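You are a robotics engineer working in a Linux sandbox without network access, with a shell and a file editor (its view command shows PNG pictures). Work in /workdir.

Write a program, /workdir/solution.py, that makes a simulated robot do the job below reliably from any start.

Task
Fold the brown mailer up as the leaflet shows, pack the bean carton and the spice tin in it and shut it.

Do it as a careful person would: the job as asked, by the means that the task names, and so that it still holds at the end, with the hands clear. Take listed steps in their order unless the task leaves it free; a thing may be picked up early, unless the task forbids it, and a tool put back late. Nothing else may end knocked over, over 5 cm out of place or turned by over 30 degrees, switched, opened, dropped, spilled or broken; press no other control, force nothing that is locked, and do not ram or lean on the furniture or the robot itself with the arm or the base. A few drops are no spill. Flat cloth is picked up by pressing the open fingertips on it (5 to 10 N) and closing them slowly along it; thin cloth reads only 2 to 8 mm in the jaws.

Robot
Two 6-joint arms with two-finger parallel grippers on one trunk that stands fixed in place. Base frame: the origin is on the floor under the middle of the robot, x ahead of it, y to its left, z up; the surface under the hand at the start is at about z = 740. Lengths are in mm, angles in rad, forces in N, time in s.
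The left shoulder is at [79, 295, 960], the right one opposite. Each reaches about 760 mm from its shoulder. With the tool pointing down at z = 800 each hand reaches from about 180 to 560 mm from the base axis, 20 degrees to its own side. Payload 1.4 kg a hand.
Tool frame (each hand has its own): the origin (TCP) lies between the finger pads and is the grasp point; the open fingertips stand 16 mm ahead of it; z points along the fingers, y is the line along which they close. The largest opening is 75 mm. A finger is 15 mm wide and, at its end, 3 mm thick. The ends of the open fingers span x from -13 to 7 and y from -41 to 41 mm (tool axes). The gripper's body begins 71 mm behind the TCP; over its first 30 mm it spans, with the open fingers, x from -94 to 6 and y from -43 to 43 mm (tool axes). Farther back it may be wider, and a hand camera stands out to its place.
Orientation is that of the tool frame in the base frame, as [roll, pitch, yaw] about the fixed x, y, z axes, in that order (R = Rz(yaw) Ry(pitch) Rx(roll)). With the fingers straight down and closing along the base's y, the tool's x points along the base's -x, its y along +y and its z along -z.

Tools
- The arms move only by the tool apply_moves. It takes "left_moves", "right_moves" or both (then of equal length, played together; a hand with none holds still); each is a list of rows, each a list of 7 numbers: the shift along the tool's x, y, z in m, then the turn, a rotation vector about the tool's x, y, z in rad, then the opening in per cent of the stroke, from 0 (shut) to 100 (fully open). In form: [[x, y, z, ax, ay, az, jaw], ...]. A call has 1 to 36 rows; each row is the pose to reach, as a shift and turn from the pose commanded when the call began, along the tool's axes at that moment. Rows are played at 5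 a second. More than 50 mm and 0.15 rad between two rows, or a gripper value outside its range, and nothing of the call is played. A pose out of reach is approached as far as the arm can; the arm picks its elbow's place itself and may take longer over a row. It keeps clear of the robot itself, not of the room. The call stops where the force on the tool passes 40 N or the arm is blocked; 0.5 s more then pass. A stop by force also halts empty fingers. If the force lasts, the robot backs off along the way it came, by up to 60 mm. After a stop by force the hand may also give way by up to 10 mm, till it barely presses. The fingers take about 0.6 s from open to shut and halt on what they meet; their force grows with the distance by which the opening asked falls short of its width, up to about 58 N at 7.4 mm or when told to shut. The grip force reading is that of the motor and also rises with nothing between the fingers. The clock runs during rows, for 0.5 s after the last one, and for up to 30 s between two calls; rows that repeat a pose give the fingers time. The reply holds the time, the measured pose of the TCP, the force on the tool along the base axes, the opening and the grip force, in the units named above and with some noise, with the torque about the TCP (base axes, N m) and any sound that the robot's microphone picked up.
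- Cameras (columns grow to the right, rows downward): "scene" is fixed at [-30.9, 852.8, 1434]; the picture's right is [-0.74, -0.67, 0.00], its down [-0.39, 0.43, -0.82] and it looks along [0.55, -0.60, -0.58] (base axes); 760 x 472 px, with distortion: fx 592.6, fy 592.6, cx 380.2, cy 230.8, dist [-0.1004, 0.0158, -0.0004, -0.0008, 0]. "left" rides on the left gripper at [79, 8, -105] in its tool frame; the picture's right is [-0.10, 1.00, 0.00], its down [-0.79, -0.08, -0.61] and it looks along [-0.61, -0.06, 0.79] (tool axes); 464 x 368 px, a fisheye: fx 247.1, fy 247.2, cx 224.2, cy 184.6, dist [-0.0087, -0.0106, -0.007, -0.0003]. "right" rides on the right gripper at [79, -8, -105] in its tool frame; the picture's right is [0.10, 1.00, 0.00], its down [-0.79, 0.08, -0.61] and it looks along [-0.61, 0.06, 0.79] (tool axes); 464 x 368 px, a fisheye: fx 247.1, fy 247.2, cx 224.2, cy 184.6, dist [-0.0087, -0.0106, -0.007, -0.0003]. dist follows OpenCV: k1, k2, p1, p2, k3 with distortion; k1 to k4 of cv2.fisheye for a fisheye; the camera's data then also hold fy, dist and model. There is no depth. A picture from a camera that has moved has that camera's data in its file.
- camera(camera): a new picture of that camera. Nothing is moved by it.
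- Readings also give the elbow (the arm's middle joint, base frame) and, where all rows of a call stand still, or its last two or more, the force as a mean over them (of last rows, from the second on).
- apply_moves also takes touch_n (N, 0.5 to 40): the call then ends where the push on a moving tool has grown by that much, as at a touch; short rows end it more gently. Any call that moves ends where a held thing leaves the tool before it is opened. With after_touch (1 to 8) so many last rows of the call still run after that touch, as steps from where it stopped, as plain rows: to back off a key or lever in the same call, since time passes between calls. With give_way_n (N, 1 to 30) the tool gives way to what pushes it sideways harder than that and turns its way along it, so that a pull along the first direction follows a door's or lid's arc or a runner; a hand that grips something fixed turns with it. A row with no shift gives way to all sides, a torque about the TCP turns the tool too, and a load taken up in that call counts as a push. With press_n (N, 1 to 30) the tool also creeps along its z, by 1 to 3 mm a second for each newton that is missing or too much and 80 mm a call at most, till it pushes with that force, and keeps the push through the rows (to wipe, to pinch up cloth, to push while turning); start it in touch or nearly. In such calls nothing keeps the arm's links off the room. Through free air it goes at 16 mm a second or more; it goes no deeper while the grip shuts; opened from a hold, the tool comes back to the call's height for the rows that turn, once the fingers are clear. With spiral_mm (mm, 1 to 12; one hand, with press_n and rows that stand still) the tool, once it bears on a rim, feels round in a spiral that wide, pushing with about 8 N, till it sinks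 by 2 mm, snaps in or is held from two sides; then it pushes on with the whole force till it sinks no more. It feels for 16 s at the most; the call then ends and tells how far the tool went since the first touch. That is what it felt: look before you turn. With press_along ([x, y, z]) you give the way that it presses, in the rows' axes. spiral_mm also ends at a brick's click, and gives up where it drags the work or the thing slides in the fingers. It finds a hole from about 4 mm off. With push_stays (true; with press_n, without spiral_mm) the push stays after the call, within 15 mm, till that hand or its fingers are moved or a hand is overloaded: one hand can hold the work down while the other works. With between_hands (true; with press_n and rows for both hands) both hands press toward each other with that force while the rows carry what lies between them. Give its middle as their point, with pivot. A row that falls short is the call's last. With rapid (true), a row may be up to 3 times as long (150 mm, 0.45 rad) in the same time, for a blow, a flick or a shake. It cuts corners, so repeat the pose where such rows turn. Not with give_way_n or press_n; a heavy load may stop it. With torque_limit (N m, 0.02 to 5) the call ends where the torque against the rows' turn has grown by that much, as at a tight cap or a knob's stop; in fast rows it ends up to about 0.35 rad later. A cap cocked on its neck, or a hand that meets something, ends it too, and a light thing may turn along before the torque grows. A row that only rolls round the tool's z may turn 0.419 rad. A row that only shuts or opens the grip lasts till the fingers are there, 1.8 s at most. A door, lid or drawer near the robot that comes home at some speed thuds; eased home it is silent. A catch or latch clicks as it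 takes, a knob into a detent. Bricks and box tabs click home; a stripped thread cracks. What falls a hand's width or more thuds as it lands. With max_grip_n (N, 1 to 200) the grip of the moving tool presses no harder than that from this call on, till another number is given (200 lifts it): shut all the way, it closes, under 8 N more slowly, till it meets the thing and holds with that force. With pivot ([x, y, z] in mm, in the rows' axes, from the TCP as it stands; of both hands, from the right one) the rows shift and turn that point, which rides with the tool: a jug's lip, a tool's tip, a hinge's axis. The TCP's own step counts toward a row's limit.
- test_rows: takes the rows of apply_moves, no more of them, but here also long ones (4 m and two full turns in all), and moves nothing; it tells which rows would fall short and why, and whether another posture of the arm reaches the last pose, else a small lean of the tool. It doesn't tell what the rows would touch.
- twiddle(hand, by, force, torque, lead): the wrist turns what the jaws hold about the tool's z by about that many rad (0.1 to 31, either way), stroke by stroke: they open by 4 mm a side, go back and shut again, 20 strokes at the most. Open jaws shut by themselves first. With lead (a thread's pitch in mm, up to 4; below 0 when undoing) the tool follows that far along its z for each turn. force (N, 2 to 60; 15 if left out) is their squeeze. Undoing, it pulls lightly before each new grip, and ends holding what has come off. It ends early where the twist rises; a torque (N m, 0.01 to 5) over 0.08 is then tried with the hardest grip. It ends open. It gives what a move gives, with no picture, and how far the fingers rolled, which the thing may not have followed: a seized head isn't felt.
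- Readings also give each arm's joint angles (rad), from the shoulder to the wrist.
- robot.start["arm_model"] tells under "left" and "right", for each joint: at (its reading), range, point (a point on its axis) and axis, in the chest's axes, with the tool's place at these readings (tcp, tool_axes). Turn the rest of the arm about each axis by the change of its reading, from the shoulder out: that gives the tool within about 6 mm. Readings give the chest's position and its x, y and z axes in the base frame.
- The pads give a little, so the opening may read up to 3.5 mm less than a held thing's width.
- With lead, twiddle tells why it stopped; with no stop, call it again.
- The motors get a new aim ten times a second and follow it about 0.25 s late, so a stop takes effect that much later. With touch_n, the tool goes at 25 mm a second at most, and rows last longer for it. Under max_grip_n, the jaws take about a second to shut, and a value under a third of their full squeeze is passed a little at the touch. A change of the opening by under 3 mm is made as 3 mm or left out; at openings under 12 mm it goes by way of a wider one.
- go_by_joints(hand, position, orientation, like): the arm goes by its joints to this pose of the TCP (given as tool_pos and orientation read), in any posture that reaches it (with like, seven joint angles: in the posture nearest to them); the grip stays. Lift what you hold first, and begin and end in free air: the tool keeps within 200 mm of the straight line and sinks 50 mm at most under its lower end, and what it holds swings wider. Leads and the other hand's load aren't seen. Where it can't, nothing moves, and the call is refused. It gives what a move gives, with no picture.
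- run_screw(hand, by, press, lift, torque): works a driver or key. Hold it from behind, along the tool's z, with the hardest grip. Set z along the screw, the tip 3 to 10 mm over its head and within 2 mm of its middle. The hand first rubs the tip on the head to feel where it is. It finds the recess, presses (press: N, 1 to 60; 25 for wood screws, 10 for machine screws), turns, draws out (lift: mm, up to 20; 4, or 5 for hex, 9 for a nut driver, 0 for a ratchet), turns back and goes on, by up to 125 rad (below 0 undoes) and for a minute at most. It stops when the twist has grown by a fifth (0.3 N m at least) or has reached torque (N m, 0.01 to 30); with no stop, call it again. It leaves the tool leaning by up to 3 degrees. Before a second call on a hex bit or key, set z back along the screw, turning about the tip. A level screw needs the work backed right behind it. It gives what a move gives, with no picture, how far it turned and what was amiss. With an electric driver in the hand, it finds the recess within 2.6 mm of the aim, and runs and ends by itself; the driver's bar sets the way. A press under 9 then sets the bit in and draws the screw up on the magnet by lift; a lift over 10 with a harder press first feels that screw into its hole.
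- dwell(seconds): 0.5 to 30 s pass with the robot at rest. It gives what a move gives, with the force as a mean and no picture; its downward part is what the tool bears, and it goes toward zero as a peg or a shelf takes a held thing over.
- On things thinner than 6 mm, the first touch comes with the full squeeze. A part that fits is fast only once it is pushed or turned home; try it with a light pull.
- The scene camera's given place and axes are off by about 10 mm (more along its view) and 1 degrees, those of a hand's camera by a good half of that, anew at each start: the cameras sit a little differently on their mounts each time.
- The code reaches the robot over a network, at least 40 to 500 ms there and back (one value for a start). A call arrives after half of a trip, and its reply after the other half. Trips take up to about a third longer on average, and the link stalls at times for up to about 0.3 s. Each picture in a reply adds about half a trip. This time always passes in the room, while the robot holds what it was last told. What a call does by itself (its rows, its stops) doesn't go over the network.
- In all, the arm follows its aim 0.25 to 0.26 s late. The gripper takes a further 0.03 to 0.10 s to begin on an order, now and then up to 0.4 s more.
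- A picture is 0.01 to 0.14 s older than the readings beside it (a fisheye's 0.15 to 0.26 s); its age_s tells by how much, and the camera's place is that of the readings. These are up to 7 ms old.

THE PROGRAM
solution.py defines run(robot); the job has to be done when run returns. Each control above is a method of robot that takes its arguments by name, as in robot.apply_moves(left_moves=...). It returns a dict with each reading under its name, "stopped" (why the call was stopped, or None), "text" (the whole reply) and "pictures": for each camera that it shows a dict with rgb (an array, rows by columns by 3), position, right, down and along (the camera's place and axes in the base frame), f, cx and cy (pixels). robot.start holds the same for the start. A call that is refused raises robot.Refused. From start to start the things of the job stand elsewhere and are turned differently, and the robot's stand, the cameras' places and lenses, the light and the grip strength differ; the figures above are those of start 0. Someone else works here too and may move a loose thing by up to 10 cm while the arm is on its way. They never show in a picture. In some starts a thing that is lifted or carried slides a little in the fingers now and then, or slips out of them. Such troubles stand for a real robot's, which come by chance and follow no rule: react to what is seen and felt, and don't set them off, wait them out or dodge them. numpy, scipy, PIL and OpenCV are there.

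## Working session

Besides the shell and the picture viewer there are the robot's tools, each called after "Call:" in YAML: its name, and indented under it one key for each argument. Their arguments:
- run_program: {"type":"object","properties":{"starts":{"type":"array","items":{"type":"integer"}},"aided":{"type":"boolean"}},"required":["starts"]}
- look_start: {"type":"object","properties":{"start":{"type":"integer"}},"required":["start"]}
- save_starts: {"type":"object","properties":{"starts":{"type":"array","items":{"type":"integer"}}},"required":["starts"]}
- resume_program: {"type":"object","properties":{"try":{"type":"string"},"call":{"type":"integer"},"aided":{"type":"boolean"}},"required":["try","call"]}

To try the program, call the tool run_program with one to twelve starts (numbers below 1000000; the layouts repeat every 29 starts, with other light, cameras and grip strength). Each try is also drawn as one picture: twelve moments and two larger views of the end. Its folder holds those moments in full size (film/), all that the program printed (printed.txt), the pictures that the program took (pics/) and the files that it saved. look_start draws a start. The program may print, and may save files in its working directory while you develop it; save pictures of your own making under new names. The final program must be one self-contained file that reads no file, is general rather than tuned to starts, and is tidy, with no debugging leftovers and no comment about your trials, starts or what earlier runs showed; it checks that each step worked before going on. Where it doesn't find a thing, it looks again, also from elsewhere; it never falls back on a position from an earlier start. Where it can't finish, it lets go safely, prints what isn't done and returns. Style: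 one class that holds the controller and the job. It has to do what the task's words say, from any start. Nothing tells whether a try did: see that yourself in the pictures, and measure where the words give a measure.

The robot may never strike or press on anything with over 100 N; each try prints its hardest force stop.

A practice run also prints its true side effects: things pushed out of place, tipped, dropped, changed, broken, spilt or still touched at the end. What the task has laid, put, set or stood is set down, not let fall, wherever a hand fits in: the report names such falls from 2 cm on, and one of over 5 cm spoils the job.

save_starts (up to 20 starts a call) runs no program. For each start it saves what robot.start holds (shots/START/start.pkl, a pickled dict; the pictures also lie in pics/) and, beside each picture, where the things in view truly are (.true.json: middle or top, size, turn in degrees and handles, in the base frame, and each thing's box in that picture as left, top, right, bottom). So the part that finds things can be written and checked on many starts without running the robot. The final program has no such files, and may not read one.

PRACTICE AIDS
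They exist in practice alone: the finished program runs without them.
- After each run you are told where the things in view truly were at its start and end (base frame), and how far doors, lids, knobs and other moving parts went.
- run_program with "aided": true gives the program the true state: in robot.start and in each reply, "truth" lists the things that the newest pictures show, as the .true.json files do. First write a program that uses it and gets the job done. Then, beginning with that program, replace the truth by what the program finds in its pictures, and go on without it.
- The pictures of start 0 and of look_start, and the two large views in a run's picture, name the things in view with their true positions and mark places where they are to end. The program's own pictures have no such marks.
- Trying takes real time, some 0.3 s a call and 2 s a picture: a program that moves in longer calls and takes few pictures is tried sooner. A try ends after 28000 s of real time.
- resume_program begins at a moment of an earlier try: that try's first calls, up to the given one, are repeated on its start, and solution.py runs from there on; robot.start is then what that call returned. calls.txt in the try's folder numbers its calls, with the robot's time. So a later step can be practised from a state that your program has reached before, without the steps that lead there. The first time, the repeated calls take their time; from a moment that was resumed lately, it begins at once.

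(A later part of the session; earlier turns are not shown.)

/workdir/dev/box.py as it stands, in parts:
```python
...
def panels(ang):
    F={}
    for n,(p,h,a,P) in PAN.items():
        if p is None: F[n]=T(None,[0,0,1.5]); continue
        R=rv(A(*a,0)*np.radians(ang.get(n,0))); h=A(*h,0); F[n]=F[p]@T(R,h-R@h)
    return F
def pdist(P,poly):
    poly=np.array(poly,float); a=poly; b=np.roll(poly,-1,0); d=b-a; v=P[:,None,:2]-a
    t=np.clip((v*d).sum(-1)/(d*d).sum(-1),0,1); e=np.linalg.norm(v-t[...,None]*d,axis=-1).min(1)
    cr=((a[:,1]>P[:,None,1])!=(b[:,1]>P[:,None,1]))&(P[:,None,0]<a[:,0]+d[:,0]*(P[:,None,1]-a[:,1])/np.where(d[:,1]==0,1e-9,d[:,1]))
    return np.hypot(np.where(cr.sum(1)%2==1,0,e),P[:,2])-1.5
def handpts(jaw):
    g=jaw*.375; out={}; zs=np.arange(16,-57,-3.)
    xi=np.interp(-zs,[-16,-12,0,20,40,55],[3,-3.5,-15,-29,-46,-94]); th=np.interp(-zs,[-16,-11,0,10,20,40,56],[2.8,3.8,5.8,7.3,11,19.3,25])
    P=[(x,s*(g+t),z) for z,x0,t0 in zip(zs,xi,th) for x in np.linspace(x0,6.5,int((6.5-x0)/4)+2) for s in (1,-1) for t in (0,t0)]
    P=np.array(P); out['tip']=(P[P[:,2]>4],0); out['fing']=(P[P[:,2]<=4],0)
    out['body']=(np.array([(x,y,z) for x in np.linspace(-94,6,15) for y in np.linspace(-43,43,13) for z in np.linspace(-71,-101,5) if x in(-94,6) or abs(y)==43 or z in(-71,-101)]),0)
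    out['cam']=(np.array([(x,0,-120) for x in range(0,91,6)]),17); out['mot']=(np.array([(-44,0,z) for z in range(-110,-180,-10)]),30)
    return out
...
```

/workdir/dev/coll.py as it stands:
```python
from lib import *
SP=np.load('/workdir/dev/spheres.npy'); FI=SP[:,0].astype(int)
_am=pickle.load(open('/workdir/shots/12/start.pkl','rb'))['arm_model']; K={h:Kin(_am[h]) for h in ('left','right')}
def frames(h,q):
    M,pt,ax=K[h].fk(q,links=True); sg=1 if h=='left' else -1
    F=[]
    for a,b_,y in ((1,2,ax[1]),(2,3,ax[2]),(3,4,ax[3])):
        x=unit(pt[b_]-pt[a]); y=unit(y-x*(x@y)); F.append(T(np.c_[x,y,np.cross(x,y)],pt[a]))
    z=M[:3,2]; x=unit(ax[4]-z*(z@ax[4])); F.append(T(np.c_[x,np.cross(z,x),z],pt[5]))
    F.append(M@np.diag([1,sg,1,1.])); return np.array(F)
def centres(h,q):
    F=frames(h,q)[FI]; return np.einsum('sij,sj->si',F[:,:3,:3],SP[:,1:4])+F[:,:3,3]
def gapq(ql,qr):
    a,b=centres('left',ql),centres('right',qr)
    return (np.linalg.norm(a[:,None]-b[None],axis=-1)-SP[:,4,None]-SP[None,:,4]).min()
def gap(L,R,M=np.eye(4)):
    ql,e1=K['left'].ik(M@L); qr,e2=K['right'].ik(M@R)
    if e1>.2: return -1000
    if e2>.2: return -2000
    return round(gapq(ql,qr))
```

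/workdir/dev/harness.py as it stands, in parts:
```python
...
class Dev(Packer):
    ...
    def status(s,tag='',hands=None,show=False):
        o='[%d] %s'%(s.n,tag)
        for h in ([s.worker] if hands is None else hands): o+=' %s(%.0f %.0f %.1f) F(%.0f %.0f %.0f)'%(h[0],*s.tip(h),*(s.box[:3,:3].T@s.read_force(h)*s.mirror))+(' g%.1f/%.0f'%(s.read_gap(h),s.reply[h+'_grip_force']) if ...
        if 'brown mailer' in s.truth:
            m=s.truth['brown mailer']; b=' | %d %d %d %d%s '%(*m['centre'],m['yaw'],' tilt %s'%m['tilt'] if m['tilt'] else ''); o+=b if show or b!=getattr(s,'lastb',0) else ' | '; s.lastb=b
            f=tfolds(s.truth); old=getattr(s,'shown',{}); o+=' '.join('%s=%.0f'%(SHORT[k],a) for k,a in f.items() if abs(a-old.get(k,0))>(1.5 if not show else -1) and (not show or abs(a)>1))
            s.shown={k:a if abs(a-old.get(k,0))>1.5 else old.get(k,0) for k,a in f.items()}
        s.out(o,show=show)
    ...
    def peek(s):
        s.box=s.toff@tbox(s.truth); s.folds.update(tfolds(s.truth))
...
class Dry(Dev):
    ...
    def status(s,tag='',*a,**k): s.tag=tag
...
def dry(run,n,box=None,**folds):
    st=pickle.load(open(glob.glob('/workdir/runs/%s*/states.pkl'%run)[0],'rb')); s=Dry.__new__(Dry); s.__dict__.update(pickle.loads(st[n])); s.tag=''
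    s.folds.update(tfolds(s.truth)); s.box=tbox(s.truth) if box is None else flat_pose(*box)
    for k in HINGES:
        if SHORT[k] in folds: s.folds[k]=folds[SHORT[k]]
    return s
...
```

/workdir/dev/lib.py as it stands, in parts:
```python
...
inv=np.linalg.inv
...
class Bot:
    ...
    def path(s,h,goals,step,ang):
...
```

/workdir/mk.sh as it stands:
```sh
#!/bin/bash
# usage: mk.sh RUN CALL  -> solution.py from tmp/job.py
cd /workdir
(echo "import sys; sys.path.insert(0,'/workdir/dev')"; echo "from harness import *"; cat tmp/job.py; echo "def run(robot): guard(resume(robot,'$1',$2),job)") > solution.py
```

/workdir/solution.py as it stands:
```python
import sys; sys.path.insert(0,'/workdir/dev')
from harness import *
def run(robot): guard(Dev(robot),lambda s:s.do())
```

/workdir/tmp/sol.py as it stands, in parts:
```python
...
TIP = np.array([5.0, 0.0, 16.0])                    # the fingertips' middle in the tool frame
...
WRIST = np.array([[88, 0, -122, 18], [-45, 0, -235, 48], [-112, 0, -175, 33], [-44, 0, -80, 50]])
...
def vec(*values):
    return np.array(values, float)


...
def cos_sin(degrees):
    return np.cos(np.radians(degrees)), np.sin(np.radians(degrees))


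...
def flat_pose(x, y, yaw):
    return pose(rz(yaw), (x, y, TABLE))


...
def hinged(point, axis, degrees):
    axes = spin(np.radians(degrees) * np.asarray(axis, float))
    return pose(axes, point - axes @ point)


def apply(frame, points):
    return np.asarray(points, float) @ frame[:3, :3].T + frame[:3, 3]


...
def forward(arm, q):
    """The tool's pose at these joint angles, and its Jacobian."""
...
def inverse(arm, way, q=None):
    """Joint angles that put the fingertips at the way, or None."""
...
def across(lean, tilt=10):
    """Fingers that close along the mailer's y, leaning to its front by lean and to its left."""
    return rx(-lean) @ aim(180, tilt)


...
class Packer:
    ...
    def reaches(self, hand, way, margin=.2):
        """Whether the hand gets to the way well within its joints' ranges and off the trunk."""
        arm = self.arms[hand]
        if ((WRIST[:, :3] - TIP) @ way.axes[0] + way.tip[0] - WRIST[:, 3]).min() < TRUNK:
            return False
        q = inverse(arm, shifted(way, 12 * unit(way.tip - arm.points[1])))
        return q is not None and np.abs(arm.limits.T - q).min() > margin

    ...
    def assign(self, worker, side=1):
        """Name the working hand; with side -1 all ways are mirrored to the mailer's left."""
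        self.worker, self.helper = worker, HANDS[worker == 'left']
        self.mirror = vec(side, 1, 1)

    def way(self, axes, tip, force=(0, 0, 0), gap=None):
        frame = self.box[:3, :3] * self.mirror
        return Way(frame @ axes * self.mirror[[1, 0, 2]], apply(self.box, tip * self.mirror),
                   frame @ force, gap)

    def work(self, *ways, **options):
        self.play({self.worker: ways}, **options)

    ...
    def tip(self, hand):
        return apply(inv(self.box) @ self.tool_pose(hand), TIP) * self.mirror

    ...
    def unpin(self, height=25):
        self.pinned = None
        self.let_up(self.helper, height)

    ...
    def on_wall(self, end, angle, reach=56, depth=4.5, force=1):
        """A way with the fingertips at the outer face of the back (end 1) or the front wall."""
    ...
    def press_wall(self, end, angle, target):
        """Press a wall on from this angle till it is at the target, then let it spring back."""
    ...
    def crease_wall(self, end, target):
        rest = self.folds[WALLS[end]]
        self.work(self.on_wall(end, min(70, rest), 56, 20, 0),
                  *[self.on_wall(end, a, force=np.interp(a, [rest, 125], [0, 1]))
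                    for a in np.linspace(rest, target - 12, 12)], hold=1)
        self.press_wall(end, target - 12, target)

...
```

View /workdir/runs/107_start13/film.png

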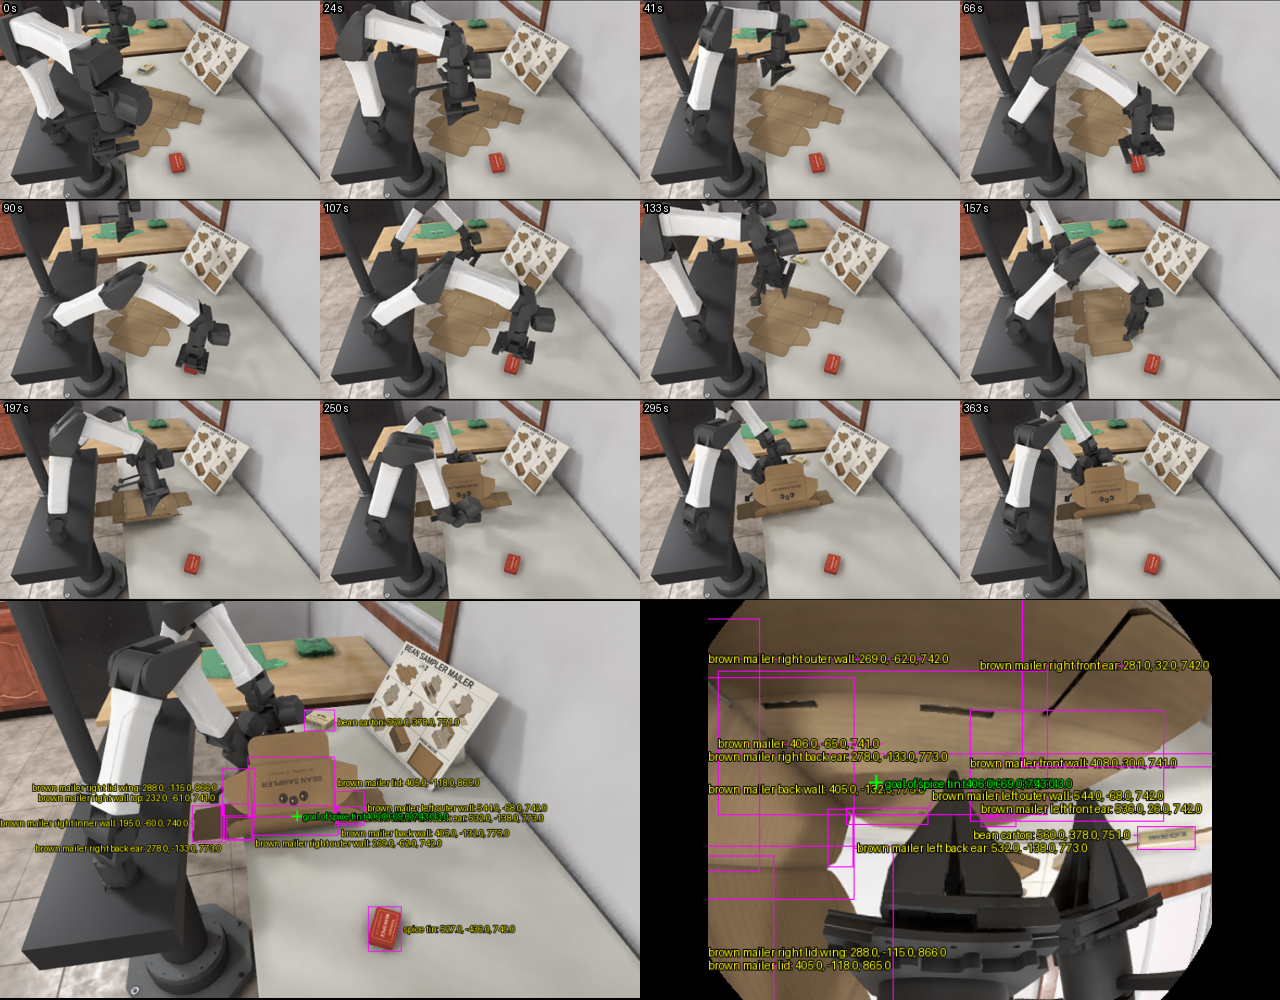

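```bash
cd /workdir; sed -n 1,239p dev/ops.py | grep -n "def " ; for r in 084 085 086 087; do echo == $r; cat runs/${r}_start12/solution.py | tail -12 | cut -c1-260; done
```

```text
2:def pin_down(b,R,p,N=25,jaw=0):
6:def pin_up(b,z=25):
8:def edge_lift(b,R,hinge,out,r,N,Tq,upto,cancel=.7,show=True,tries=2,ds=4,feel=True):
30:def fw(a,X=75,R=aim(180,30),Tq=0):
34:def world(b): 
36:def park(b,name,h,to,yaw=None):
47:def drag(b,goal,r=120,N=12,mu=.4,its=6):
56:        def P(h,k,z,n=0,t=0): return b.push(h,at(Rs[h],p(h,k,z)),N*(-Z*n+t*mu*unit(p(h,k+.01,z)-p(h,k,z))))
68:def touch(b,G,show=False):
81:def land(b,role,R,p):
83:def rod(a,r,x,e=30,tilt=60,az=168,lead=0,T=0):
87:def rot(hinge,axis,a):
89:def flift(b,R,c0,n0,hinge,axis,N,Tq,angs,cancel=.7,off=7,pz=25,follow=0,show=True,via=None,lag=0):
103:def fsweep(a,X,R,Tq=5.6,N=9):
108:def touch(b,G,show=False):
121:def land(b,role,R,p,pt=TIP):
123:def plift(b,R,c0,n0,hinge,axis,N,Tq,angs,cancel=.6,off=5,pz=25,follow=1,lag=0,g=75,gap=10):
138:def flift(b,R,c0,n0,hinge,axis,N,Tq,angs,cancel=.55,off=5,pz=25,lag=7,gap=10,dn=4):
150:def flift(b,R,c0,n0,hinge,axis,N,Tq,top,da=2,cancel=.65,off=3,pz=25,follow=0,gap=10,dn=3,tries=4,a0=0):
167:def PL(lean,t=10): return Rx(-lean)@aim(180,t)
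168:def bsweep(a,X=0,r=222):
171:def bsweep(a,X=0,k=1):
176:def ear(a,sg=-1,r=44,z=34,y0=64,R=None):
180:def F2(x,z,psi=0,g=0,y=-8,F=None):
184:def _cdo(s,work=None,pin=None,**kw):
198:def ROD(psi=58,t=20): return Ry(psi)@aim(90,t)
199:def rootp(a,r,d=3): c,s=cs(a); return 103.3+r*c+d*s,max(3,1.5+r*s-d*c)
200:def ridgep(a,r,d=3): c,s=cs(a); return 103.3-r*s+d*c,69.5+r*c+d*s
201:def roll(b,pics=True):
216:def wallw(a,sg,r,lean,t=12,k=1,X=0,d=4.5,n=.3):
220:def wall_est(b,sg):
222:def press_wall(b,sg,a0,target,lean,X=0,pz=20,t=12,r=58):
231:def fsw(a,X,Tq=5.6,N=9):
235:def pin_down(b,R,p,N=25,jaw=0):
== 084
    s.unpin(20); s.help(s.way(across(-55),(0,-170,40))); s.peek()
    s.folds.update(tfolds(s.truth))
    s.assign('left')
    s.help(s.way(across(30,30),(0,190,170)),s.way(across(10,45),(0,170,280)),s.way(across(0,45),(0,0,280)),s.way(across(0,40),(20,5,150)),s.way(across(0,40),(20,14,50)))
    s.pin(across(0,40),20,14,26)
    for i in range(6):
        s.pry(across(0,20),(22,-129),(0,1),(0,-61.6),15,5.5,30); s.folds.update(tfolds(s.truth))
        if s.folds['front']>5: break
    else: return
    s.raise_front(151)
    s.unpin(100); s.peek()
def run(robot): guard(resume(robot,'075',39),job)
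== 085
import sys; sys.path.insert(0,'/workdir/dev')
from harness import *
def job(s):
    s.raise_back(151)
    s.unpin(20); s.help(s.way(across(-55),(0,-170,40))); s.peek()
def run(robot): guard(resume(robot,'084',131),job)
== 086
import sys; sys.path.insert(0,'/workdir/dev')
from harness import *
def job(s):
    s.raise_back(151)
    s.unpin(20); s.help(s.way(across(-55),(0,-170,40))); s.peek()
def run(robot): guard(resume(robot,'084',131),job)
== 087
        s.pry(across(0,20),(22,-129),(0,1),(0,-61.6),15,5.5,30); s.peek()
        if s.folds['front']>5: break
    else: return
    s.raise_front(); s.peek()
    s.unpin(15); s.pin(across(0,40),20,32,20); s.peek()
    s.crease_wall(-1,146)
    s.unpin(20); s.help(s.way(across(0,40),(20,0,60)),s.way(across(0,25),(25,-20,130))); s.peek()
    s.work(s.way(across(-35,15),(22,-160,90)))
    s.jump('left',Way(aim(-20,0),vec(300,330,880),np.zeros(3),None))
    s.assign('right')
    s.carry(flat_pose(428,0,-90)); s.peek()
def run(robot): guard(resume(robot,'086',159),job)
```

```bash
cd /workdir; cat > tmp/job.py <<'E'
def job(s):
    s.peek(); axes=across(57,28)
    s.work(s.way(axes,(0,335,60)))
    s.work(s.way(axes,(0,330,5)), s.way(axes,(0,285,5)), step=12)
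    def W(a,r,d): 
        c,sn=cos_sin(a); return s.way(axes if a<70 else across(57,np.interp(a,[65,110],[28,12])),vec(0,61.7+r*c+d*sn,1.5+r*sn-d*c),np.interp(a,[5,25],[0,1])*370/r*vec(0,-sn,c))
    for a,r in ((10,215),(20,205),(30,195),(40,185),(50,175),(60,160),(66,140),(68,115),(68,90),(68,70),(70,56)):
        s.work(W(a,r,4.5),step=12); s.status('%d %d'%(a,r),show=True)
    s.work(*[s.on_wall(1,a) for a in range(72,127,6)],hold=1); s.status('',show=True)
    s.press_wall(1,126,136); s.status('',show=True)
E
./mk.sh 107_start13 153; grep -n "^15[0-4]" runs/107_start13/calls.txt | cut -c1-100
```

```text
150:150 199.8 s apply_moves
151:151 201.4 s go_by_joints
152:152 202.7 s dwell
153:153 202.9 s camera
154:154 205.7 s apply_moves
```

Call:
resume_program:
  try: "107_start13"
  call: 153
  aided: true

```text
start 13: the program ran to its end; ended at 239 s after 18 calls; force stops 0; side effects: sampler is still touched; sampler lid is still touched; picture: runs/108_start13/film.png
truly, at the start (base frame, mm): brown mailer middle [454.0, -59.0, 741.0], turned 146.0 degrees; bean carton middle [461.0, 280.0, 751.0], turned 44.0 degrees; brown mailer inside top [451.0, -63.0, 743.0], turned 146.0 degrees; spice tin middle [470.0, -418.0, 749.0], turned -92.0 degrees; brown mailer right inner wall middle [278.0, 58.0, 741.0], turned to 0.0 degrees (shut 90.0, open 0.0); brown mailer right wall top middle [308.0, 38.0, 741.0], turned to 0.0 degrees (shut 90.0, open 0.0); brown mailer right outer wall middle [339.0, 17.0, 741.0], turned to -0.0 degrees (shut 90.0, open 0.0); brown mailer right back ear middle [295.0, -67.0, 741.0], turned to 0.0 degrees (shut 90.0, open 0.0); brown mailer right front ear middle [400.0, 90.0, 741.0], turned to -0.0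 degrees (shut 90.0, open 0.0); brown mailer right lid wing middle [250.0, -152.0, 741.0], turned to 0.0 degrees (shut 90.0, open 0.0); brown mailer tuck flap middle [298.0, -292.0, 741.0], turned to -0.0 degrees (shut 90.0, open 0.0); brown mailer back wall middle [400.0, -139.0, 741.0], turned to -0.0 degrees (shut 90.0, open 0.0); brown mailer front wall middle [507.0, 20.0, 741.0], turned to 0.0 degrees (shut 90.0, open 0.0); brown mailer lid middle [348.0, -217.0, 741.0], turned to -0.0 degrees (shut 90.0, open 0.0); brown mailer left lid wing middle [446.0, -283.0, 741.0], turned to 0.0 degrees (shut 90.0, open 0.0); brown mailer left outer wall middle [568.0, -136.0, 741.0], turned to 0.0 degrees (shut 90.0, open 0.0)
truly, at the end (base frame, mm): brown mailer middle [397.0, -43.0, 741.0], turned 179.0 degrees; bean carton middle [560.0, 378.0, 751.0], turned -47.0 degrees; brown mailer inside top [397.0, -47.0, 743.0], turned 179.0 degrees; spice tin middle [527.0, -436.0, 749.0], turned -121.0 degrees; brown mailer lid middle [394.0, -140.0, 815.0], turned to 101.0 degrees (shut 90.0, open 0.0); brown mailer front wall middle [399.0, 53.0, 742.0], turned to 0.2 degrees (shut 90.0, open 0.0); brown mailer back wall middle [394.0, -137.0, 752.0], turned to 17.6 degrees (shut 90.0, open 0.0); brown mailer tuck flap middle [395.0, -100.0, 895.0], turned to -5.6 degrees (shut 90.0, open 0.0); brown mailer right lid wing middle [277.0, -138.0, 815.0], turned to -1.4 degrees (shut 90.0, open 0.0); brown mailer left lid wing middle [512.0, -143.0, 815.0], turned to -1.5 degrees (shut 90.0, open 0.0); brown mailer left front ear middle [526.0, 48.0, 742.0], turned to 0.0 degrees (shut 90.0, open 0.0); brown mailer right front ear middle [272.0, 55.0, 742.0], turned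 to 0.0 degrees (shut 90.0, open 0.0); brown mailer right back ear middle [267.0, -132.0, 751.0], turned to 0.0 degrees (shut 90.0, open 0.0); brown mailer left outer wall middle [534.0, -46.0, 742.0], turned to 0.0 degrees (shut 90.0, open 0.0); brown mailer left back ear middle [522.0, -138.0, 752.0], turned to 0.6 degrees (shut 90.0, open 0.0); brown mailer right outer wall middle [259.0, -39.0, 741.0], turned to 0.0 degrees (shut 90.0, open 0.0)
truly, parts that move: brown mailer right inner wall turns from 90 (shut) to 0 (open) degrees: 0 at the start, -1.3 to 0 on the way, -1.3 at the end; brown mailer right wall top turns from 90 (shut) to 0 (open) degrees: 0 at the start, -1.3 to 0 on the way, -1.2 at the end; brown mailer right outer wall turns from 90 (shut) to 0 (open) degrees: -0 at the start, -2.9 to -0 on the way, 0 at the end; brown mailer right back ear turns from 90 (shut) to 0 (open) degrees: 0 at the start, -0.2 to 0 on the way, 0 at the end; brown mailer right front ear turns from 90 (shut) to 0 (open) degrees: -0 at the start, -3.1 to 0.1 on the way, 0 at the end; brown mailer right lid wing turns from 90 (shut) to 0 (open) degrees: 0 at the start, -13.9 to 0 on the way, -1.4 at the end; brown mailer tuck flap turns from 90 (shut) to 0 (open) degrees: -0 at the start, -19 to 6.6 on the way, -5.6 at the end; brown mailer back wall turns from 90 (shut) to 0 (open) degrees: -0 at the start, -0.4 to 45.1 on the way, 17.6 at the end
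[156] 10 215 r(-0 273 36.1) F(-1 2 -2) | 397 -43 741 179 innerR=-1 topR=-1 back=2 lid=19 wingL=1
[157] 20 205 r(-1 255 70.5) F(-1 2 -2) | 397 -43 741 179 innerR=-1 topR=-1 tuck=2 back=6 lid=25 wingL=1
[158] 30 195 r(1 232 99.7) F(-1 3 -1) | 397 -43 741 179 innerR=-1 topR=-1 tuck=3 back=10 lid=32 wingL=1
[159] 40 185 r(1 207 117.0) F(-1 4 -1) | 397 -43 742 179 innerR=-1 topR=-1 tuck=2 back=15 lid=37 wingL=1
[160] 50 175 r(2 177 133.7) F(-2 4 -3) | 397 -43 742 179 innerR=-1 topR=-1 tuck=2 back=16 lid=50 wingL=1
[161] 60 160 r(3 144 140.1) F(-2 3 -2) | 397 -43 741 179 innerR=-1 topR=-1 tuck=2 back=16 lid=66 wingL=1
[162] 66 140 r(3 120 131.7) F(0 2 3) | 397 -43 741 179 innerR=-1 topR=-1 tuck=2 back=10 lid=84 wingL=1
[163] 68 115 r(4 106 109.1) F(0 2 2) | 397 -43 741 179 innerR=-1 topR=-1 tuck=2 back=11 lid=93 wingL=1
[164] 68 90 r(4 96 87.6) F(1 2 2) | 397 -43 741 179 innerR=-1 topR=-1 tuck=2 back=11 lid=104 wingL=1
[165] 68 70 r(4 87 73.1) F(2 2 3) | 397 -43 741 179 innerR=-1 topR=-1 tuck=2 back=5 lid=119 wingL=1
[166] 70 56 r(3 76 65.5) F(3 1 2) | 397 -43 741 179 innerR=-1 topR=-1 tuck=2 back=6 lid=128 wingL=1
[167]  r(-3 23 55.2) F(1 2 5) | 397 -43 741 179 innerR=-1 topR=-1 wingR=-3 tuck=1 back=37 lid=137 wingL=-3
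[171]  r(2 108 59.8) F(-2 0 -3) | 397 -43 741 179 innerR=-1 topR=-1 wingR=-1 tuck=-6 back=18 lid=101 wingL=-2
[171] end | 397 -43 741 179 innerR=-1 topR=-1 wingR=-1 tuck=-6 back=18 lid=101 wingL=-2
0:0 1:57 2:128
```

```bash
cd /workdir; cat > tmp/low.py <<'E'
import sys; sys.path.insert(0,'/workdir/dev')
from harness import *
import coll
s=dry('107_start13',153); h='right'; s.assign('right',1)
def info(axes,tip,wall,box):
    s.box=box; w=s.way(axes,tip,gap=0); q=inverse(s.arms[h],w)
    if q is None: return 'unreach'
    G=inv(s.box)@forward(s.arms[h],q)[0]; C=apply(inv(s.box),coll.centres(h,q))
    parts={k:(apply(G,P),r) for k,(P,r) in BX.handpts(0).items()}; parts['wrist']=(C[6:13],coll.SP[6:13,4]-3)
    low=min((parts[k][0][:,2]-parts[k][1]).min() for k in ('body','cam','wrist','mot'))
    lim=np.degrees(np.abs(s.arms[h].limits.T-q).min(0))
    for lid in range(120,-1,-1):
        F=BX.panels(dict(back=wall,lid=lid))
        d=min(((BX.pdist(apply(inv(F[n]),P),BX.PAN[n][3])-r).min(),k) for n in('lid','tuck','wingR','wingL') for k,(P,r) in parts.items())
        if d[0]<1: break
    return 'lid %d %s low %.0f J%d %.0f trunk %.0f'%(lid,d[1],low,lim.argmin()+1,lim.min(),((WRIST[:,:3]-TIP)@w.axes[0]+w.tip[0]-WRIST[:,3]).min())
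for box in (flat_pose(405,-40,-180),flat_pose(385,-100,-180),flat_pose(405,30,-180)):
  print(box[:2,3])
  for lean,tilt in ((57,28),(60,28),(60,15),(62,20),(62,10),(70,20),(70,28),(75,28)):
    print(lean,tilt,'|',info(across(lean,tilt),vec(0,123,5),13,box),'|',info(across(lean,tilt),vec(0,135,15),13,box),'|',info(across(lean,tilt),vec(0,180,60),15,box),'|',info(across(lean,tilt),vec(0,270,60),10,box)[-25:])
E
cd tmp; python3 low.py
```

```text
[405. -40.]
57 28 | lid 120 fing low 11 J3 37 trunk 249 | lid 46 body low 21 J5 37 trunk 249 | lid 37 body low 66 J5 32 trunk 249 | ng low 66 J5 27 trunk 249
60 28 | lid 46 body low 6 J5 35 trunk 249 | lid 43 body low 16 J5 34 trunk 249 | lid 36 body low 61 J5 29 trunk 249 | ng low 61 J5 24 trunk 249
60 15 | lid 44 body low 10 J5 29 trunk 271 | lid 41 body low 20 J5 29 trunk 271 | lid 35 body low 65 J5 27 trunk 271 | ng low 65 J5 28 trunk 271
62 20 | lid 42 body low 5 J5 29 trunk 262 | lid 40 body low 15 J5 28 trunk 262 | lid 34 body low 60 J5 25 trunk 262 | ng low 60 J5 25 trunk 262
62 10 | lid 41 body low 7 J5 26 trunk 281 | lid 39 body low 17 J5 26 trunk 281 | lid 33 body low 62 J5 26 trunk 281 | ng low 62 J4 24 trunk 281
70 20 | lid 33 body low -8 J5 21 trunk 262 | lid 32 body low 2 J5 20 trunk 262 | lid 29 body low 47 J5 17 trunk 262 | ng low 47 J5 18 trunk 262
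70 28 | lid 35 body low -9 J4 25 trunk 249 | lid 33 body low 1 J5 25 trunk 249 | lid 30 body low 46 J5 19 trunk 249 | ng low 46 J5 16 trunk 249
75 28 | lid 31 wrist low -17 J4 15 trunk 249 | lid 29 body low -7 J4 21 trunk 249 | lid 27 body low 38 J5 15 trunk 249 | ng low 38 J5 12 trunk 249
[ 385. -100.]
57 28 | lid 120 fing low 11 J5 31 trunk 229 | lid 46 body low 21 J5 30 trunk 229 | lid 37 body low 66 J5 28 trunk 229 | ng low 66 J5 27 trunk 229
60 28 | lid 46 body low 6 J5 28 trunk 229 | lid 43 body low 16 J5 27 trunk 229 | lid 36 body low 61 J5 25 trunk 229 | ng low 61 J5 25 trunk 229
60 15 | lid 44 body low 10 J5 27 trunk 251 | lid 41 body low 20 J5 27 trunk 251 | lid 35 body low 65 J5 28 trunk 251 | ng low 65 J4 19 trunk 251
62 20 | lid 42 body low 5 J5 25 trunk 242 | lid 40 body low 15 J5 25 trunk 242 | lid 34 body low 60 J5 24 trunk 242 | ng low 60 J4 25 trunk 242
62 10 | lid 41 body low 7 J5 26 trunk 261 | lid 39 body low 17 J5 26 trunk 261 | lid 33 body low 62 J5 28 trunk 261 | ing low 62 J4 8 trunk 261
70 20 | lid 33 wrist low -8 J5 17 trunk 242 | lid 32 body low 2 J5 17 trunk 242 | lid 29 body low 47 J5 18 trunk 242 | ng low 45 J4 11 trunk 242
70 28 | lid 37 wrist low -9 J5 19 trunk 229 | lid 33 body low 1 J5 18 trunk 229 | lid 30 body low 46 J5 16 trunk 229 | ng low 46 J5 19 trunk 229
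75 28 | lid 36 wrist low -17 J5 14 trunk 229 | lid 29 wrist low -7 J5 13 trunk 229 | lid 27 body low 38 J5 11 trunk 229 | ng low 28 J4 16 trunk 229
[405.  30.]
57 28 | lid 120 fing low 11 J4 32 trunk 249 | lid 46 body low 21 J4 35 trunk 249 | lid 37 body low 66 J3 35 trunk 249 | ng low 66 J5 30 trunk 249
60 28 | lid 46 body low 6 J4 28 trunk 249 | lid 43 body low 16 J4 31 trunk 249 | lid 36 body low 61 J3 34 trunk 249 | ng low 61 J5 27 trunk 249
60 15 | lid 44 body low 10 J5 35 trunk 271 | lid 41 body low 20 J5 34 trunk 271 | lid 35 body low 65 J5 30 trunk 271 | ng low 65 J5 27 trunk 271
62 20 | lid 42 body low 5 J5 37 trunk 262 | lid 40 body low 15 J5 35 trunk 262 | lid 34 body low 60 J5 30 trunk 262 | ng low 60 J5 25 trunk 262
62 10 | lid 41 body low 7 J5 30 trunk 281 | lid 39 body low 17 J5 29 trunk 281 | lid 33 body low 62 J5 27 trunk 281 | ng low 62 J5 26 trunk 281
70 20 | lid 33 body low -8 J4 29 trunk 262 | lid 32 body low 2 J5 28 trunk 262 | lid 29 body low 47 J5 23 trunk 262 | ng low 47 J5 17 trunk 262
70 28 | lid 35 body low -9 J4 11 trunk 249 | lid 33 body low 1 J4 14 trunk 249 | lid 30 body low 46 J5 28 trunk 249 | ng low 46 J5 18 trunk 249
75 28 | lid 29 body low -17 J4 2 trunk 249 | lid 29 body low -7 J4 4 trunk 249 | lid 27 body low 38 J4 20 trunk 249 | ng low 38 J5 13 trunk 249
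```

```bash
cd /workdir; cat > tmp/job.py <<'E'
def job(s):
    s.peek()
    for lean,y,z in ((57,335,60),(57,330,7),(57,270,7),(68,255,60),(68,235,92),(68,180,60),(67,145,22),(63,124,9)):
        s.work(s.way(across(lean,22),(0,y,z)),step=15); s.status('%d %d'%(y,z),show=True)
    def W(a):
        c,sn=cos_sin(a); r=np.interp(a,[15,50],[62,56])
        return s.way(across(np.interp(a,[12,25,50,70,150],[63,68,68,57,20]),np.interp(a,[65,110],[22,12])),vec(0,61.7+r*c+4.5*sn,1.5+r*sn-4.5*c),np.interp(a,[12,25],[0,1])*370/r*vec(0,-sn,c))
    for a in (20,30,45,60,80,100,126):
        s.work(W(a),step=8); s.status('%d'%a,show=True)
    s.press_wall(1,126,136); s.status('',show=True)
    s.crease_wall(1,141); s.status('',show=True)
E
./mk.sh 107_start13 153
```

```text
(no output)
```

Call:
resume_program:
  try: "107_start13"
  call: 153
  aided: true

```text
start 13: the program ran to its end; ended at 251 s after 24 calls; force stops 0; side effects: sampler is still touched; picture: runs/109_start13/film.png
truly, at the start (base frame, mm): brown mailer middle [454.0, -59.0, 741.0], turned 146.0 degrees; bean carton middle [461.0, 280.0, 751.0], turned 44.0 degrees; brown mailer inside top [451.0, -63.0, 743.0], turned 146.0 degrees; spice tin middle [470.0, -418.0, 749.0], turned -92.0 degrees; brown mailer right inner wall middle [278.0, 58.0, 741.0], turned to 0.0 degrees (shut 90.0, open 0.0); brown mailer right wall top middle [308.0, 38.0, 741.0], turned to 0.0 degrees (shut 90.0, open 0.0); brown mailer right outer wall middle [339.0, 17.0, 741.0], turned to -0.0 degrees (shut 90.0, open 0.0); brown mailer right back ear middle [295.0, -67.0, 741.0], turned to 0.0 degrees (shut 90.0, open 0.0); brown mailer right front ear middle [400.0, 90.0, 741.0],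 turned to -0.0 degrees (shut 90.0, open 0.0); brown mailer right lid wing middle [250.0, -152.0, 741.0], turned to 0.0 degrees (shut 90.0, open 0.0); brown mailer tuck flap middle [298.0, -292.0, 741.0], turned to -0.0 degrees (shut 90.0, open 0.0); brown mailer back wall middle [400.0, -139.0, 741.0], turned to -0.0 degrees (shut 90.0, open 0.0); brown mailer front wall middle [507.0, 20.0, 741.0], turned to 0.0 degrees (shut 90.0, open 0.0); brown mailer lid middle [348.0, -217.0, 741.0], turned to -0.0 degrees (shut 90.0, open 0.0); brown mailer left lid wing middle [446.0, -283.0, 741.0], turned to 0.0 degrees (shut 90.0, open 0.0); brown mailer left outer wall middle [568.0, -136.0, 741.0], turned to 0.0 degrees (shut 90.0, open 0.0)
truly, at the end (base frame, mm): brown mailer middle [398.0, -36.0, 741.0], turned 179.0 degrees; bean carton middle [560.0, 378.0, 751.0], turned -47.0 degrees; brown mailer inside top [398.0, -40.0, 743.0], turned 179.0 degrees; spice tin middle [527.0, -436.0, 749.0], turned -121.0 degrees; brown mailer front wall middle [400.0, 59.0, 742.0], turned to 0.2 degrees (shut 90.0, open 0.0); brown mailer back wall middle [397.0, -102.0, 775.0], turned to 82.2 degrees (shut 90.0, open 0.0); brown mailer lid middle [398.0, -87.0, 865.0], turned to 27.5 degrees (shut 90.0, open 0.0); brown mailer left front ear middle [528.0, 56.0, 742.0], turned to 0.0 degrees (shut 90.0, open 0.0); brown mailer right back ear middle [270.0, -100.0, 774.0], turned to -0.8 degrees (shut 90.0, open 0.0); brown mailer right front ear middle [273.0, 60.0, 742.0], turned to 0.0 degrees (shut 90.0, open 0.0); brown mailer left outer wall middle [536.0, -38.0, 741.0], turned to 0.0 degrees (shut 90.0, open 0.0); brown mailer right outer wall middle [261.0, -34.0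, 741.0], turned to -0.0 degrees (shut 90.0, open 0.0); brown mailer right lid wing middle [280.0, -85.0, 866.0], turned to -0.0 degrees (shut 90.0, open 0.0); brown mailer tuck flap middle [398.0, -93.0, 937.0], turned to -78.8 degrees (shut 90.0, open 0.0); brown mailer left back ear middle [525.0, -105.0, 774.0], turned to -0.8 degrees (shut 90.0, open 0.0); brown mailer left lid wing middle [515.0, -88.0, 866.0], turned to 1.1 degrees (shut 90.0, open 0.0)
truly, parts that move: brown mailer right inner wall turns from 90 (shut) to 0 (open) degrees: 0 at the start, 0 to 0 on the way, 0 at the end; brown mailer right wall top turns from 90 (shut) to 0 (open) degrees: 0 at the start, -1.2 to 0 on the way, -1.2 at the end; brown mailer right outer wall turns from 90 (shut) to 0 (open) degrees: -0 at the start, -0 to 0.1 on the way, -0 at the end; brown mailer right back ear turns from 90 (shut) to 0 (open) degrees: 0 at the start, -12.6 to 0.1 on the way, -0.8 at the end; brown mailer right front ear turns from 90 (shut) to 0 (open) degrees: -0 at the start, -0 to -0 on the way, 0 at the end; brown mailer right lid wing turns from 90 (shut) to 0 (open) degrees: 0 at the start, 0 to 0 on the way, -0 at the end; brown mailer tuck flap turns from 90 (shut) to 0 (open) degrees: -0 at the start, -140 to 2 on the way, -78.8 at the end; brown mailer back wall turns from 90 (shut) to 0 (open) degrees: -0 at the start, -0 to 141.2 on the way, 82.2 at the end
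[154] 335 60 r(2 334 62.2) F(1 -2 2) | 397 -43 741 179 innerR=-1 topR=-1 lid=10 wingL=1
[155] 330 7 r(2 328 7.4) F(1 -1 2) | 397 -43 741 179 innerR=-1 topR=-1 lid=10 wingL=1
[156] 270 7 r(3 271 7.4) F(-1 1 -3) | 397 -43 741 179 innerR=-1 topR=-1 lid=15 wingL=1
[157] 255 60 r(1 257 59.0) F(-0 1 -2) | 397 -43 741 179 innerR=-1 topR=-1 back=5 lid=22 wingL=1
[158] 235 92 r(1 238 90.2) F(-0 2 -1) | 397 -43 741 179 innerR=-1 topR=-1 tuck=2 back=9 lid=28 wingL=1
[159] 180 60 r(6 179 75.0) F(2 8 9) | 397 -39 741 179 innerR=-1 topR=-1 tuck=-39 lid=60 wingL=1
[160] 145 22 r(6 144 23.1) F(1 4 2) | 397 -39 741 179 innerR=-1 topR=-1 tuck=-118 back=4 lid=72 wingL=1
[161] 124 9 r(4 127 9.9) F(2 8 4) | 398 -39 741 179 innerR=-1 topR=-1 tuck=-140 back=6 lid=73 wingL=1
[162] 20 r(2 124 16.9) F(3 13 3) | 398 -38 741 179 innerR=-1 topR=-1 tuck=-140 back=11 lid=67 wingL=1
[163] 30 r(-1 118 31.7) F(1 12 -2) | 398 -37 741 179 innerR=-1 topR=-1 tuck=-140 back=24 lid=51 wingL=1
[164] 45 r(-0 105 46.2) F(-1 7 -1) | 399 -36 741 179 innerR=-1 topR=-1 tuck=-80 back=42 lid=38 wingL=1
[165] 60 r(-1 91 58.7) F(-1 5 -0) | 399 -36 741 179 innerR=-1 topR=-1 tuck=-80 back=58 lid=38 wingL=1
[166] 80 r(-0 68 68.7) F(0 4 2) | 399 -36 741 179 innerR=-1 topR=-1 tuck=-80 back=79 lid=38 wingL=1
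[167] 100 r(-0 46 69.9) F(-1 2 3) | 398 -36 741 179 innerR=-1 topR=-1 tuck=-79 back=98 lid=38 wingL=1
[168] 126 r(0 18 59.2) F(2 2 7) | 398 -36 741 179 innerR=-1 topR=-1 tuck=-79 back=124 lid=36 wingL=1
[172]  r(4 112 55.2) F(-1 -1 -0) | 398 -36 741 179 innerR=-1 topR=-1 tuck=-79 back=78 lid=32 wingL=1
[177]  r(3 111 55.1) F(-1 1 2) | 398 -36 741 179 innerR=-1 topR=-1 tuck=-79 back=82 lid=28 wingL=1
[177] end | 398 -36 741 179 innerR=-1 topR=-1 tuck=-79 back=82 lid=28 wingL=1
0:0 1:57 2:128
```

```bash
cd /workdir; grep -v "^\[1[0-9][0-9]\] [0-9]" runs/109_start13/trace.txt | tail -22 | cut -c1-170
```

```text
[160] job:6 r(6 144 23.1) F(1 4 2) | tuck=-118 back=4 lid=72
[161] job:6 r(4 127 9.9) F(2 8 4) | 398 -39 741 179 tuck=-140
[162] job:11 r(2 124 16.9) F(3 13 3) | 398 -38 741 179 back=11 lid=67
[163] job:11 r(-1 118 31.7) F(1 12 -2) | 398 -37 741 179 back=24 lid=51
[164] job:11 r(-0 105 46.2) F(-1 7 -1) | 399 -36 741 179 tuck=-80 back=42 lid=38
[165] job:11 r(-1 91 58.7) F(-1 5 -0) | back=58
[166] job:11 r(-0 68 68.7) F(0 4 2) | back=79
[167] job:11 r(-0 46 69.9) F(-1 2 3) | 398 -36 741 179 back=98
[168] job:11 r(0 18 59.2) F(2 2 7) | back=124
[169] press_wall:1052 r(-0 14 54.6) F(2 1 7) | back=129 lid=28
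[170] press_wall:1052 r(1 15 43.5) F(0 4 8) | back=134 lid=20
[171] press_wall:1052 r(1 14 42.3) F(2 5 9) | bearR=-4 back=137 lid=16 bearL=-4
     ! l body-lid 1@[ 1 -27  2.] l body-tuck 1@[ 1 -27  2.]
[172] press_wall:1055 r(4 112 55.2) F(-1 -1 -0) | bearR=-1 back=78 lid=32 bearL=-1
[172]  r(4 112 55.2) F(-1 -1 -0) | 398 -36 741 179 innerR=-1 topR=-1 tuck=-79 back=78 lid=32 wingL=1
[173] crease_wall:1061 r(3 25 49.3) F(2 1 3) | back=124
[174] press_wall:1052 r(3 20 44.5) F(3 4 5) | back=130 lid=26
[175] press_wall:1052 r(4 16 40.1) F(3 4 8) | bearR=-3 back=136 lid=17 bearL=-3
[176] press_wall:1052 r(4 13 36.2) F(2 5 13) | bearR=-13 back=141 lid=9 bearL=-13
[177] press_wall:1055 r(3 111 55.1) F(-1 1 2) | bearR=-1 back=82 lid=28 bearL=-1
[177]  r(3 111 55.1) F(-1 1 2) | 398 -36 741 179 innerR=-1 topR=-1 tuck=-79 back=82 lid=28 wingL=1
[177] end | 398 -36 741 179 innerR=-1 topR=-1 tuck=-79 back=82 lid=28 wingL=1
```

```bash
cd /workdir; cat > tmp/obst.py <<'E'
import sys; sys.path.insert(0,'/workdir/dev')
from harness import *
import coll
print(coll.SP.round().astype(int).tolist())
s=dry('107_start13',153); h='left'; s.assign('right',1)
def info(axes,tip,box,walls=(100,115,130,138)):
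    s.box=box; w=s.way(axes,tip,gap=0); q=inverse(s.arms[h],w)
    if q is None: return 'unreach'
    G=inv(s.box)@forward(s.arms[h],q)[0]; C=apply(inv(s.box),coll.centres(h,q))
    parts={k:(apply(G,P),r) for k,(P,r) in BX.handpts(0).items()}; parts['wrist']=(C[5:13],coll.SP[5:13,4]-3)
    lim=np.degrees(np.abs(s.arms[h].limits.T-q).min(0)); o='J%d %.0f %s'%(lim.argmin()+1,lim.min(),'ok' if s.reaches(h,w) else 'NO')
    for wall in walls:
        for lid in range(-60,34,2):
            F=BX.panels(dict(back=wall,lid=lid))
            D={(k,n):(BX.pdist(apply(inv(F[n]),P),BX.PAN[n][3])-r).min() for n in('lid','tuck','wingR','wingL') for k,(P,r) in parts.items()}
            k=min(D,key=D.get)
            if D[k]<1.5: break
        o+=' | %d: %d %s-%s w%.0f'%(wall,lid,*k,min(v for kk,v in D.items() if kk[0] in('wrist','mot')))
    return o
for x,y,lean,tilt in ((0,-36,-55,10),(-80,-20,-30,10),(-80,-10,-35,10),(-80,-20,-25,15),(-70,-20,-30,10),(-85,-10,-35,0),(-85,-20,-25,0),(50,-15,-30,40),(70,-15,-30,35),(80,-15,-25,30)):
    print(x,y,lean,tilt,info(across(lean,tilt),vec(x,y,2),flat_pose(405,-40,-180)),'||',[info(across(lean,tilt),vec(x,y,2),b,()) for b in (flat_pose(405,-130,-180),flat_pose(385,50,-180))])
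E
cd tmp; python3 obst.py
```

```text
[[0, 130, 0, 0, 50], [0, 198, -3, 0, 53], [0, 264, 12, 10, 67], [1, 30, 0, 50, 42], [1, 71, -2, 39, 38], [1, 88, -8, 19, 48], [1, 160, 2, 16, 33], [1, 214, 2, 11, 44], [1, 240, -9, 14, 36], [2, 11, -8, 0, 43], [2, 12, 4, -5, 45], [2, 78, 0, 34, 32], [2, 103, 1, 24, 32], [3, 96, 37, -30, -5], [3, 11, 10, -23, 21], [3, -1, 7, -49, 25], [3, -5, 2, -21, 29], [3, -4, 1, 0, 10], [4, -90, -35, -78, 10], [4, -47, -49, -84, 2], [4, 3, -44, -78, 2], [4, -95, 30, -69, 7], [4, -44, 27, -76, 4], [4, 3, 36, -78, 5], [4, 28, -12, -124, -4], [4, 65, -4, -117, 3], [4, 90, 8, -122, 14], [4, -50, -7, -27, 3], [4, 4, 0, -43, 5], [4, -16, 10, -19, 5], [4, -21, -13, 5, 4], [4, 15, -7, 4, 5]]
0 -36 -55 10 J5 45 ok | 100: 32 wrist-tuck w79 | 115: 32 wrist-tuck w21 | 130: 20 wrist-tuck w0 | 138: 8 wrist-tuck w-1 || ['J5 53 ok', 'J5 38 ok']
-80 -20 -30 10 J2 59 ok | 100: 32 wrist-tuck w9 | 115: 14 wrist-tuck w1 | 130: -6 wrist-tuck w-1 | 138: -16 wrist-tuck w-1 || ['J2 47 ok', 'J5 63 ok']
-80 -10 -35 10 J2 59 ok | 100: 32 wrist-tuck w10 | 115: 14 wrist-tuck w1 | 130: -6 wrist-tuck w-1 | 138: -16 wrist-tuck w-2 || ['J2 48 ok', 'J5 59 ok']
-80 -20 -25 15 J2 62 ok | 100: 32 wrist-tuck w3 | 115: 8 wrist-tuck w1 | 130: -12 wrist-tuck w1 | 138: -22 body-wingL w1 || ['J2 50 ok', 'J5 71 ok']
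-70 -20 -30 10 J2 61 ok | 100: 32 wrist-tuck w9 | 115: 14 wrist-tuck w0 | 130: -8 wrist-tuck w1 | 138: -16 wrist-tuck w-1 || ['J2 50 ok', 'J5 64 ok']
-85 -10 -35 0 J2 47 ok | 100: 32 wrist-tuck w20 | 115: 26 body-wingL w12 | 130: 0 body-lid w9 | 138: -14 body-lid w10 || ['unreach', 'J4 54 ok']
-85 -20 -25 0 J4 35 ok | 100: 32 wrist-tuck w18 | 115: 20 body-wingL w9 | 130: -8 body-wingL w13 | 138: -22 body-lid w14 || ['unreach', 'J4 47 ok']
50 -15 -30 40 J3 39 ok | 100: 22 wrist-tuck w-1 | 115: 0 wrist-tuck w1 | 130: -20 wrist-tuck w-2 | 138: -32 wrist-tuck w1 || ['J6 58 ok', 'J3 20 NO']
70 -15 -30 35 J3 38 NO | 100: 22 wrist-tuck w0 | 115: 2 wrist-tuck w-3 | 130: -20 wrist-tuck w-1 | 138: -30 wrist-tuck w-3 || ['J6 57 NO', 'J3 19 NO']
80 -15 -25 30 J3 43 NO | 100: 16 wrist-tuck w-2 | 115: -6 wrist-tuck w0 | 130: -26 wrist-tuck w-2 | 138: -38 wrist-tuck w1 || ['J6 58 NO', 'J3 24 NO']
```

```bash
cd /workdir; cat > tmp/job.py <<'E'
def job(s):
    s.peek()
    for lean,y,z in ((57,335,60),(57,330,7),(57,275,7),(70,262,60),(74,240,105),(74,212,135),(74,192,106),(74,170,74),(72,153,48),(67,139,24),(63,124,9)):
        s.work(s.way(across(lean,22),(0,y,z)),step=15); s.status('%d %d'%(y,z),show=True)
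    def W(a,r=60):
        c,sn=cos_sin(a)
        return s.way(across(np.interp(a,[12,25,50,70,150],[63,68,68,57,20]),np.interp(a,[65,110],[22,12])),vec(0,61.7+r*c+4.5*sn,1.5+r*sn-4.5*c),np.interp(a,[12,25],[0,1])*300/r*vec(0,-sn,c))
    for a in (20,30,45,65):
        s.work(W(a),step=8); s.status('%d'%a,show=True)
    s.work(s.way(across(66,22),(0,140,25)),s.way(across(66,22),(0,240,25))); s.status('',show=True)
    s.unpin(20); s.pin(across(-45),0,-82,18)
    s.work(s.way(across(62,22),(0,130,8)),s.way(across(60,22),(0,88,7)),step=15); s.status('',show=True)
    for a in (8,16,24,32,40):
        H=hinged(vec(0,-61.6,1.5),(1,0,0),a)
        s.work(s.way(across(60,22),apply(H,(0,84,7)),H[:3,:3]@(0,-1,2.5)),step=8); s.status('%d'%a,show=True)
    for a in (25,10,0):
        H=hinged(vec(0,-61.6,1.5),(1,0,0),a)
        s.work(s.way(across(60,22),apply(H,(0,88,7))),step=12); s.status('%d'%a,show=True)
    s.work(s.way(across(66,22),(0,140,25)),s.way(across(66,22),(0,240,25))); s.status('',show=True)
    s.unpin(25); s.status('',show=True)
E
./mk.sh 107_start13 153
```

```text
(no output)
```

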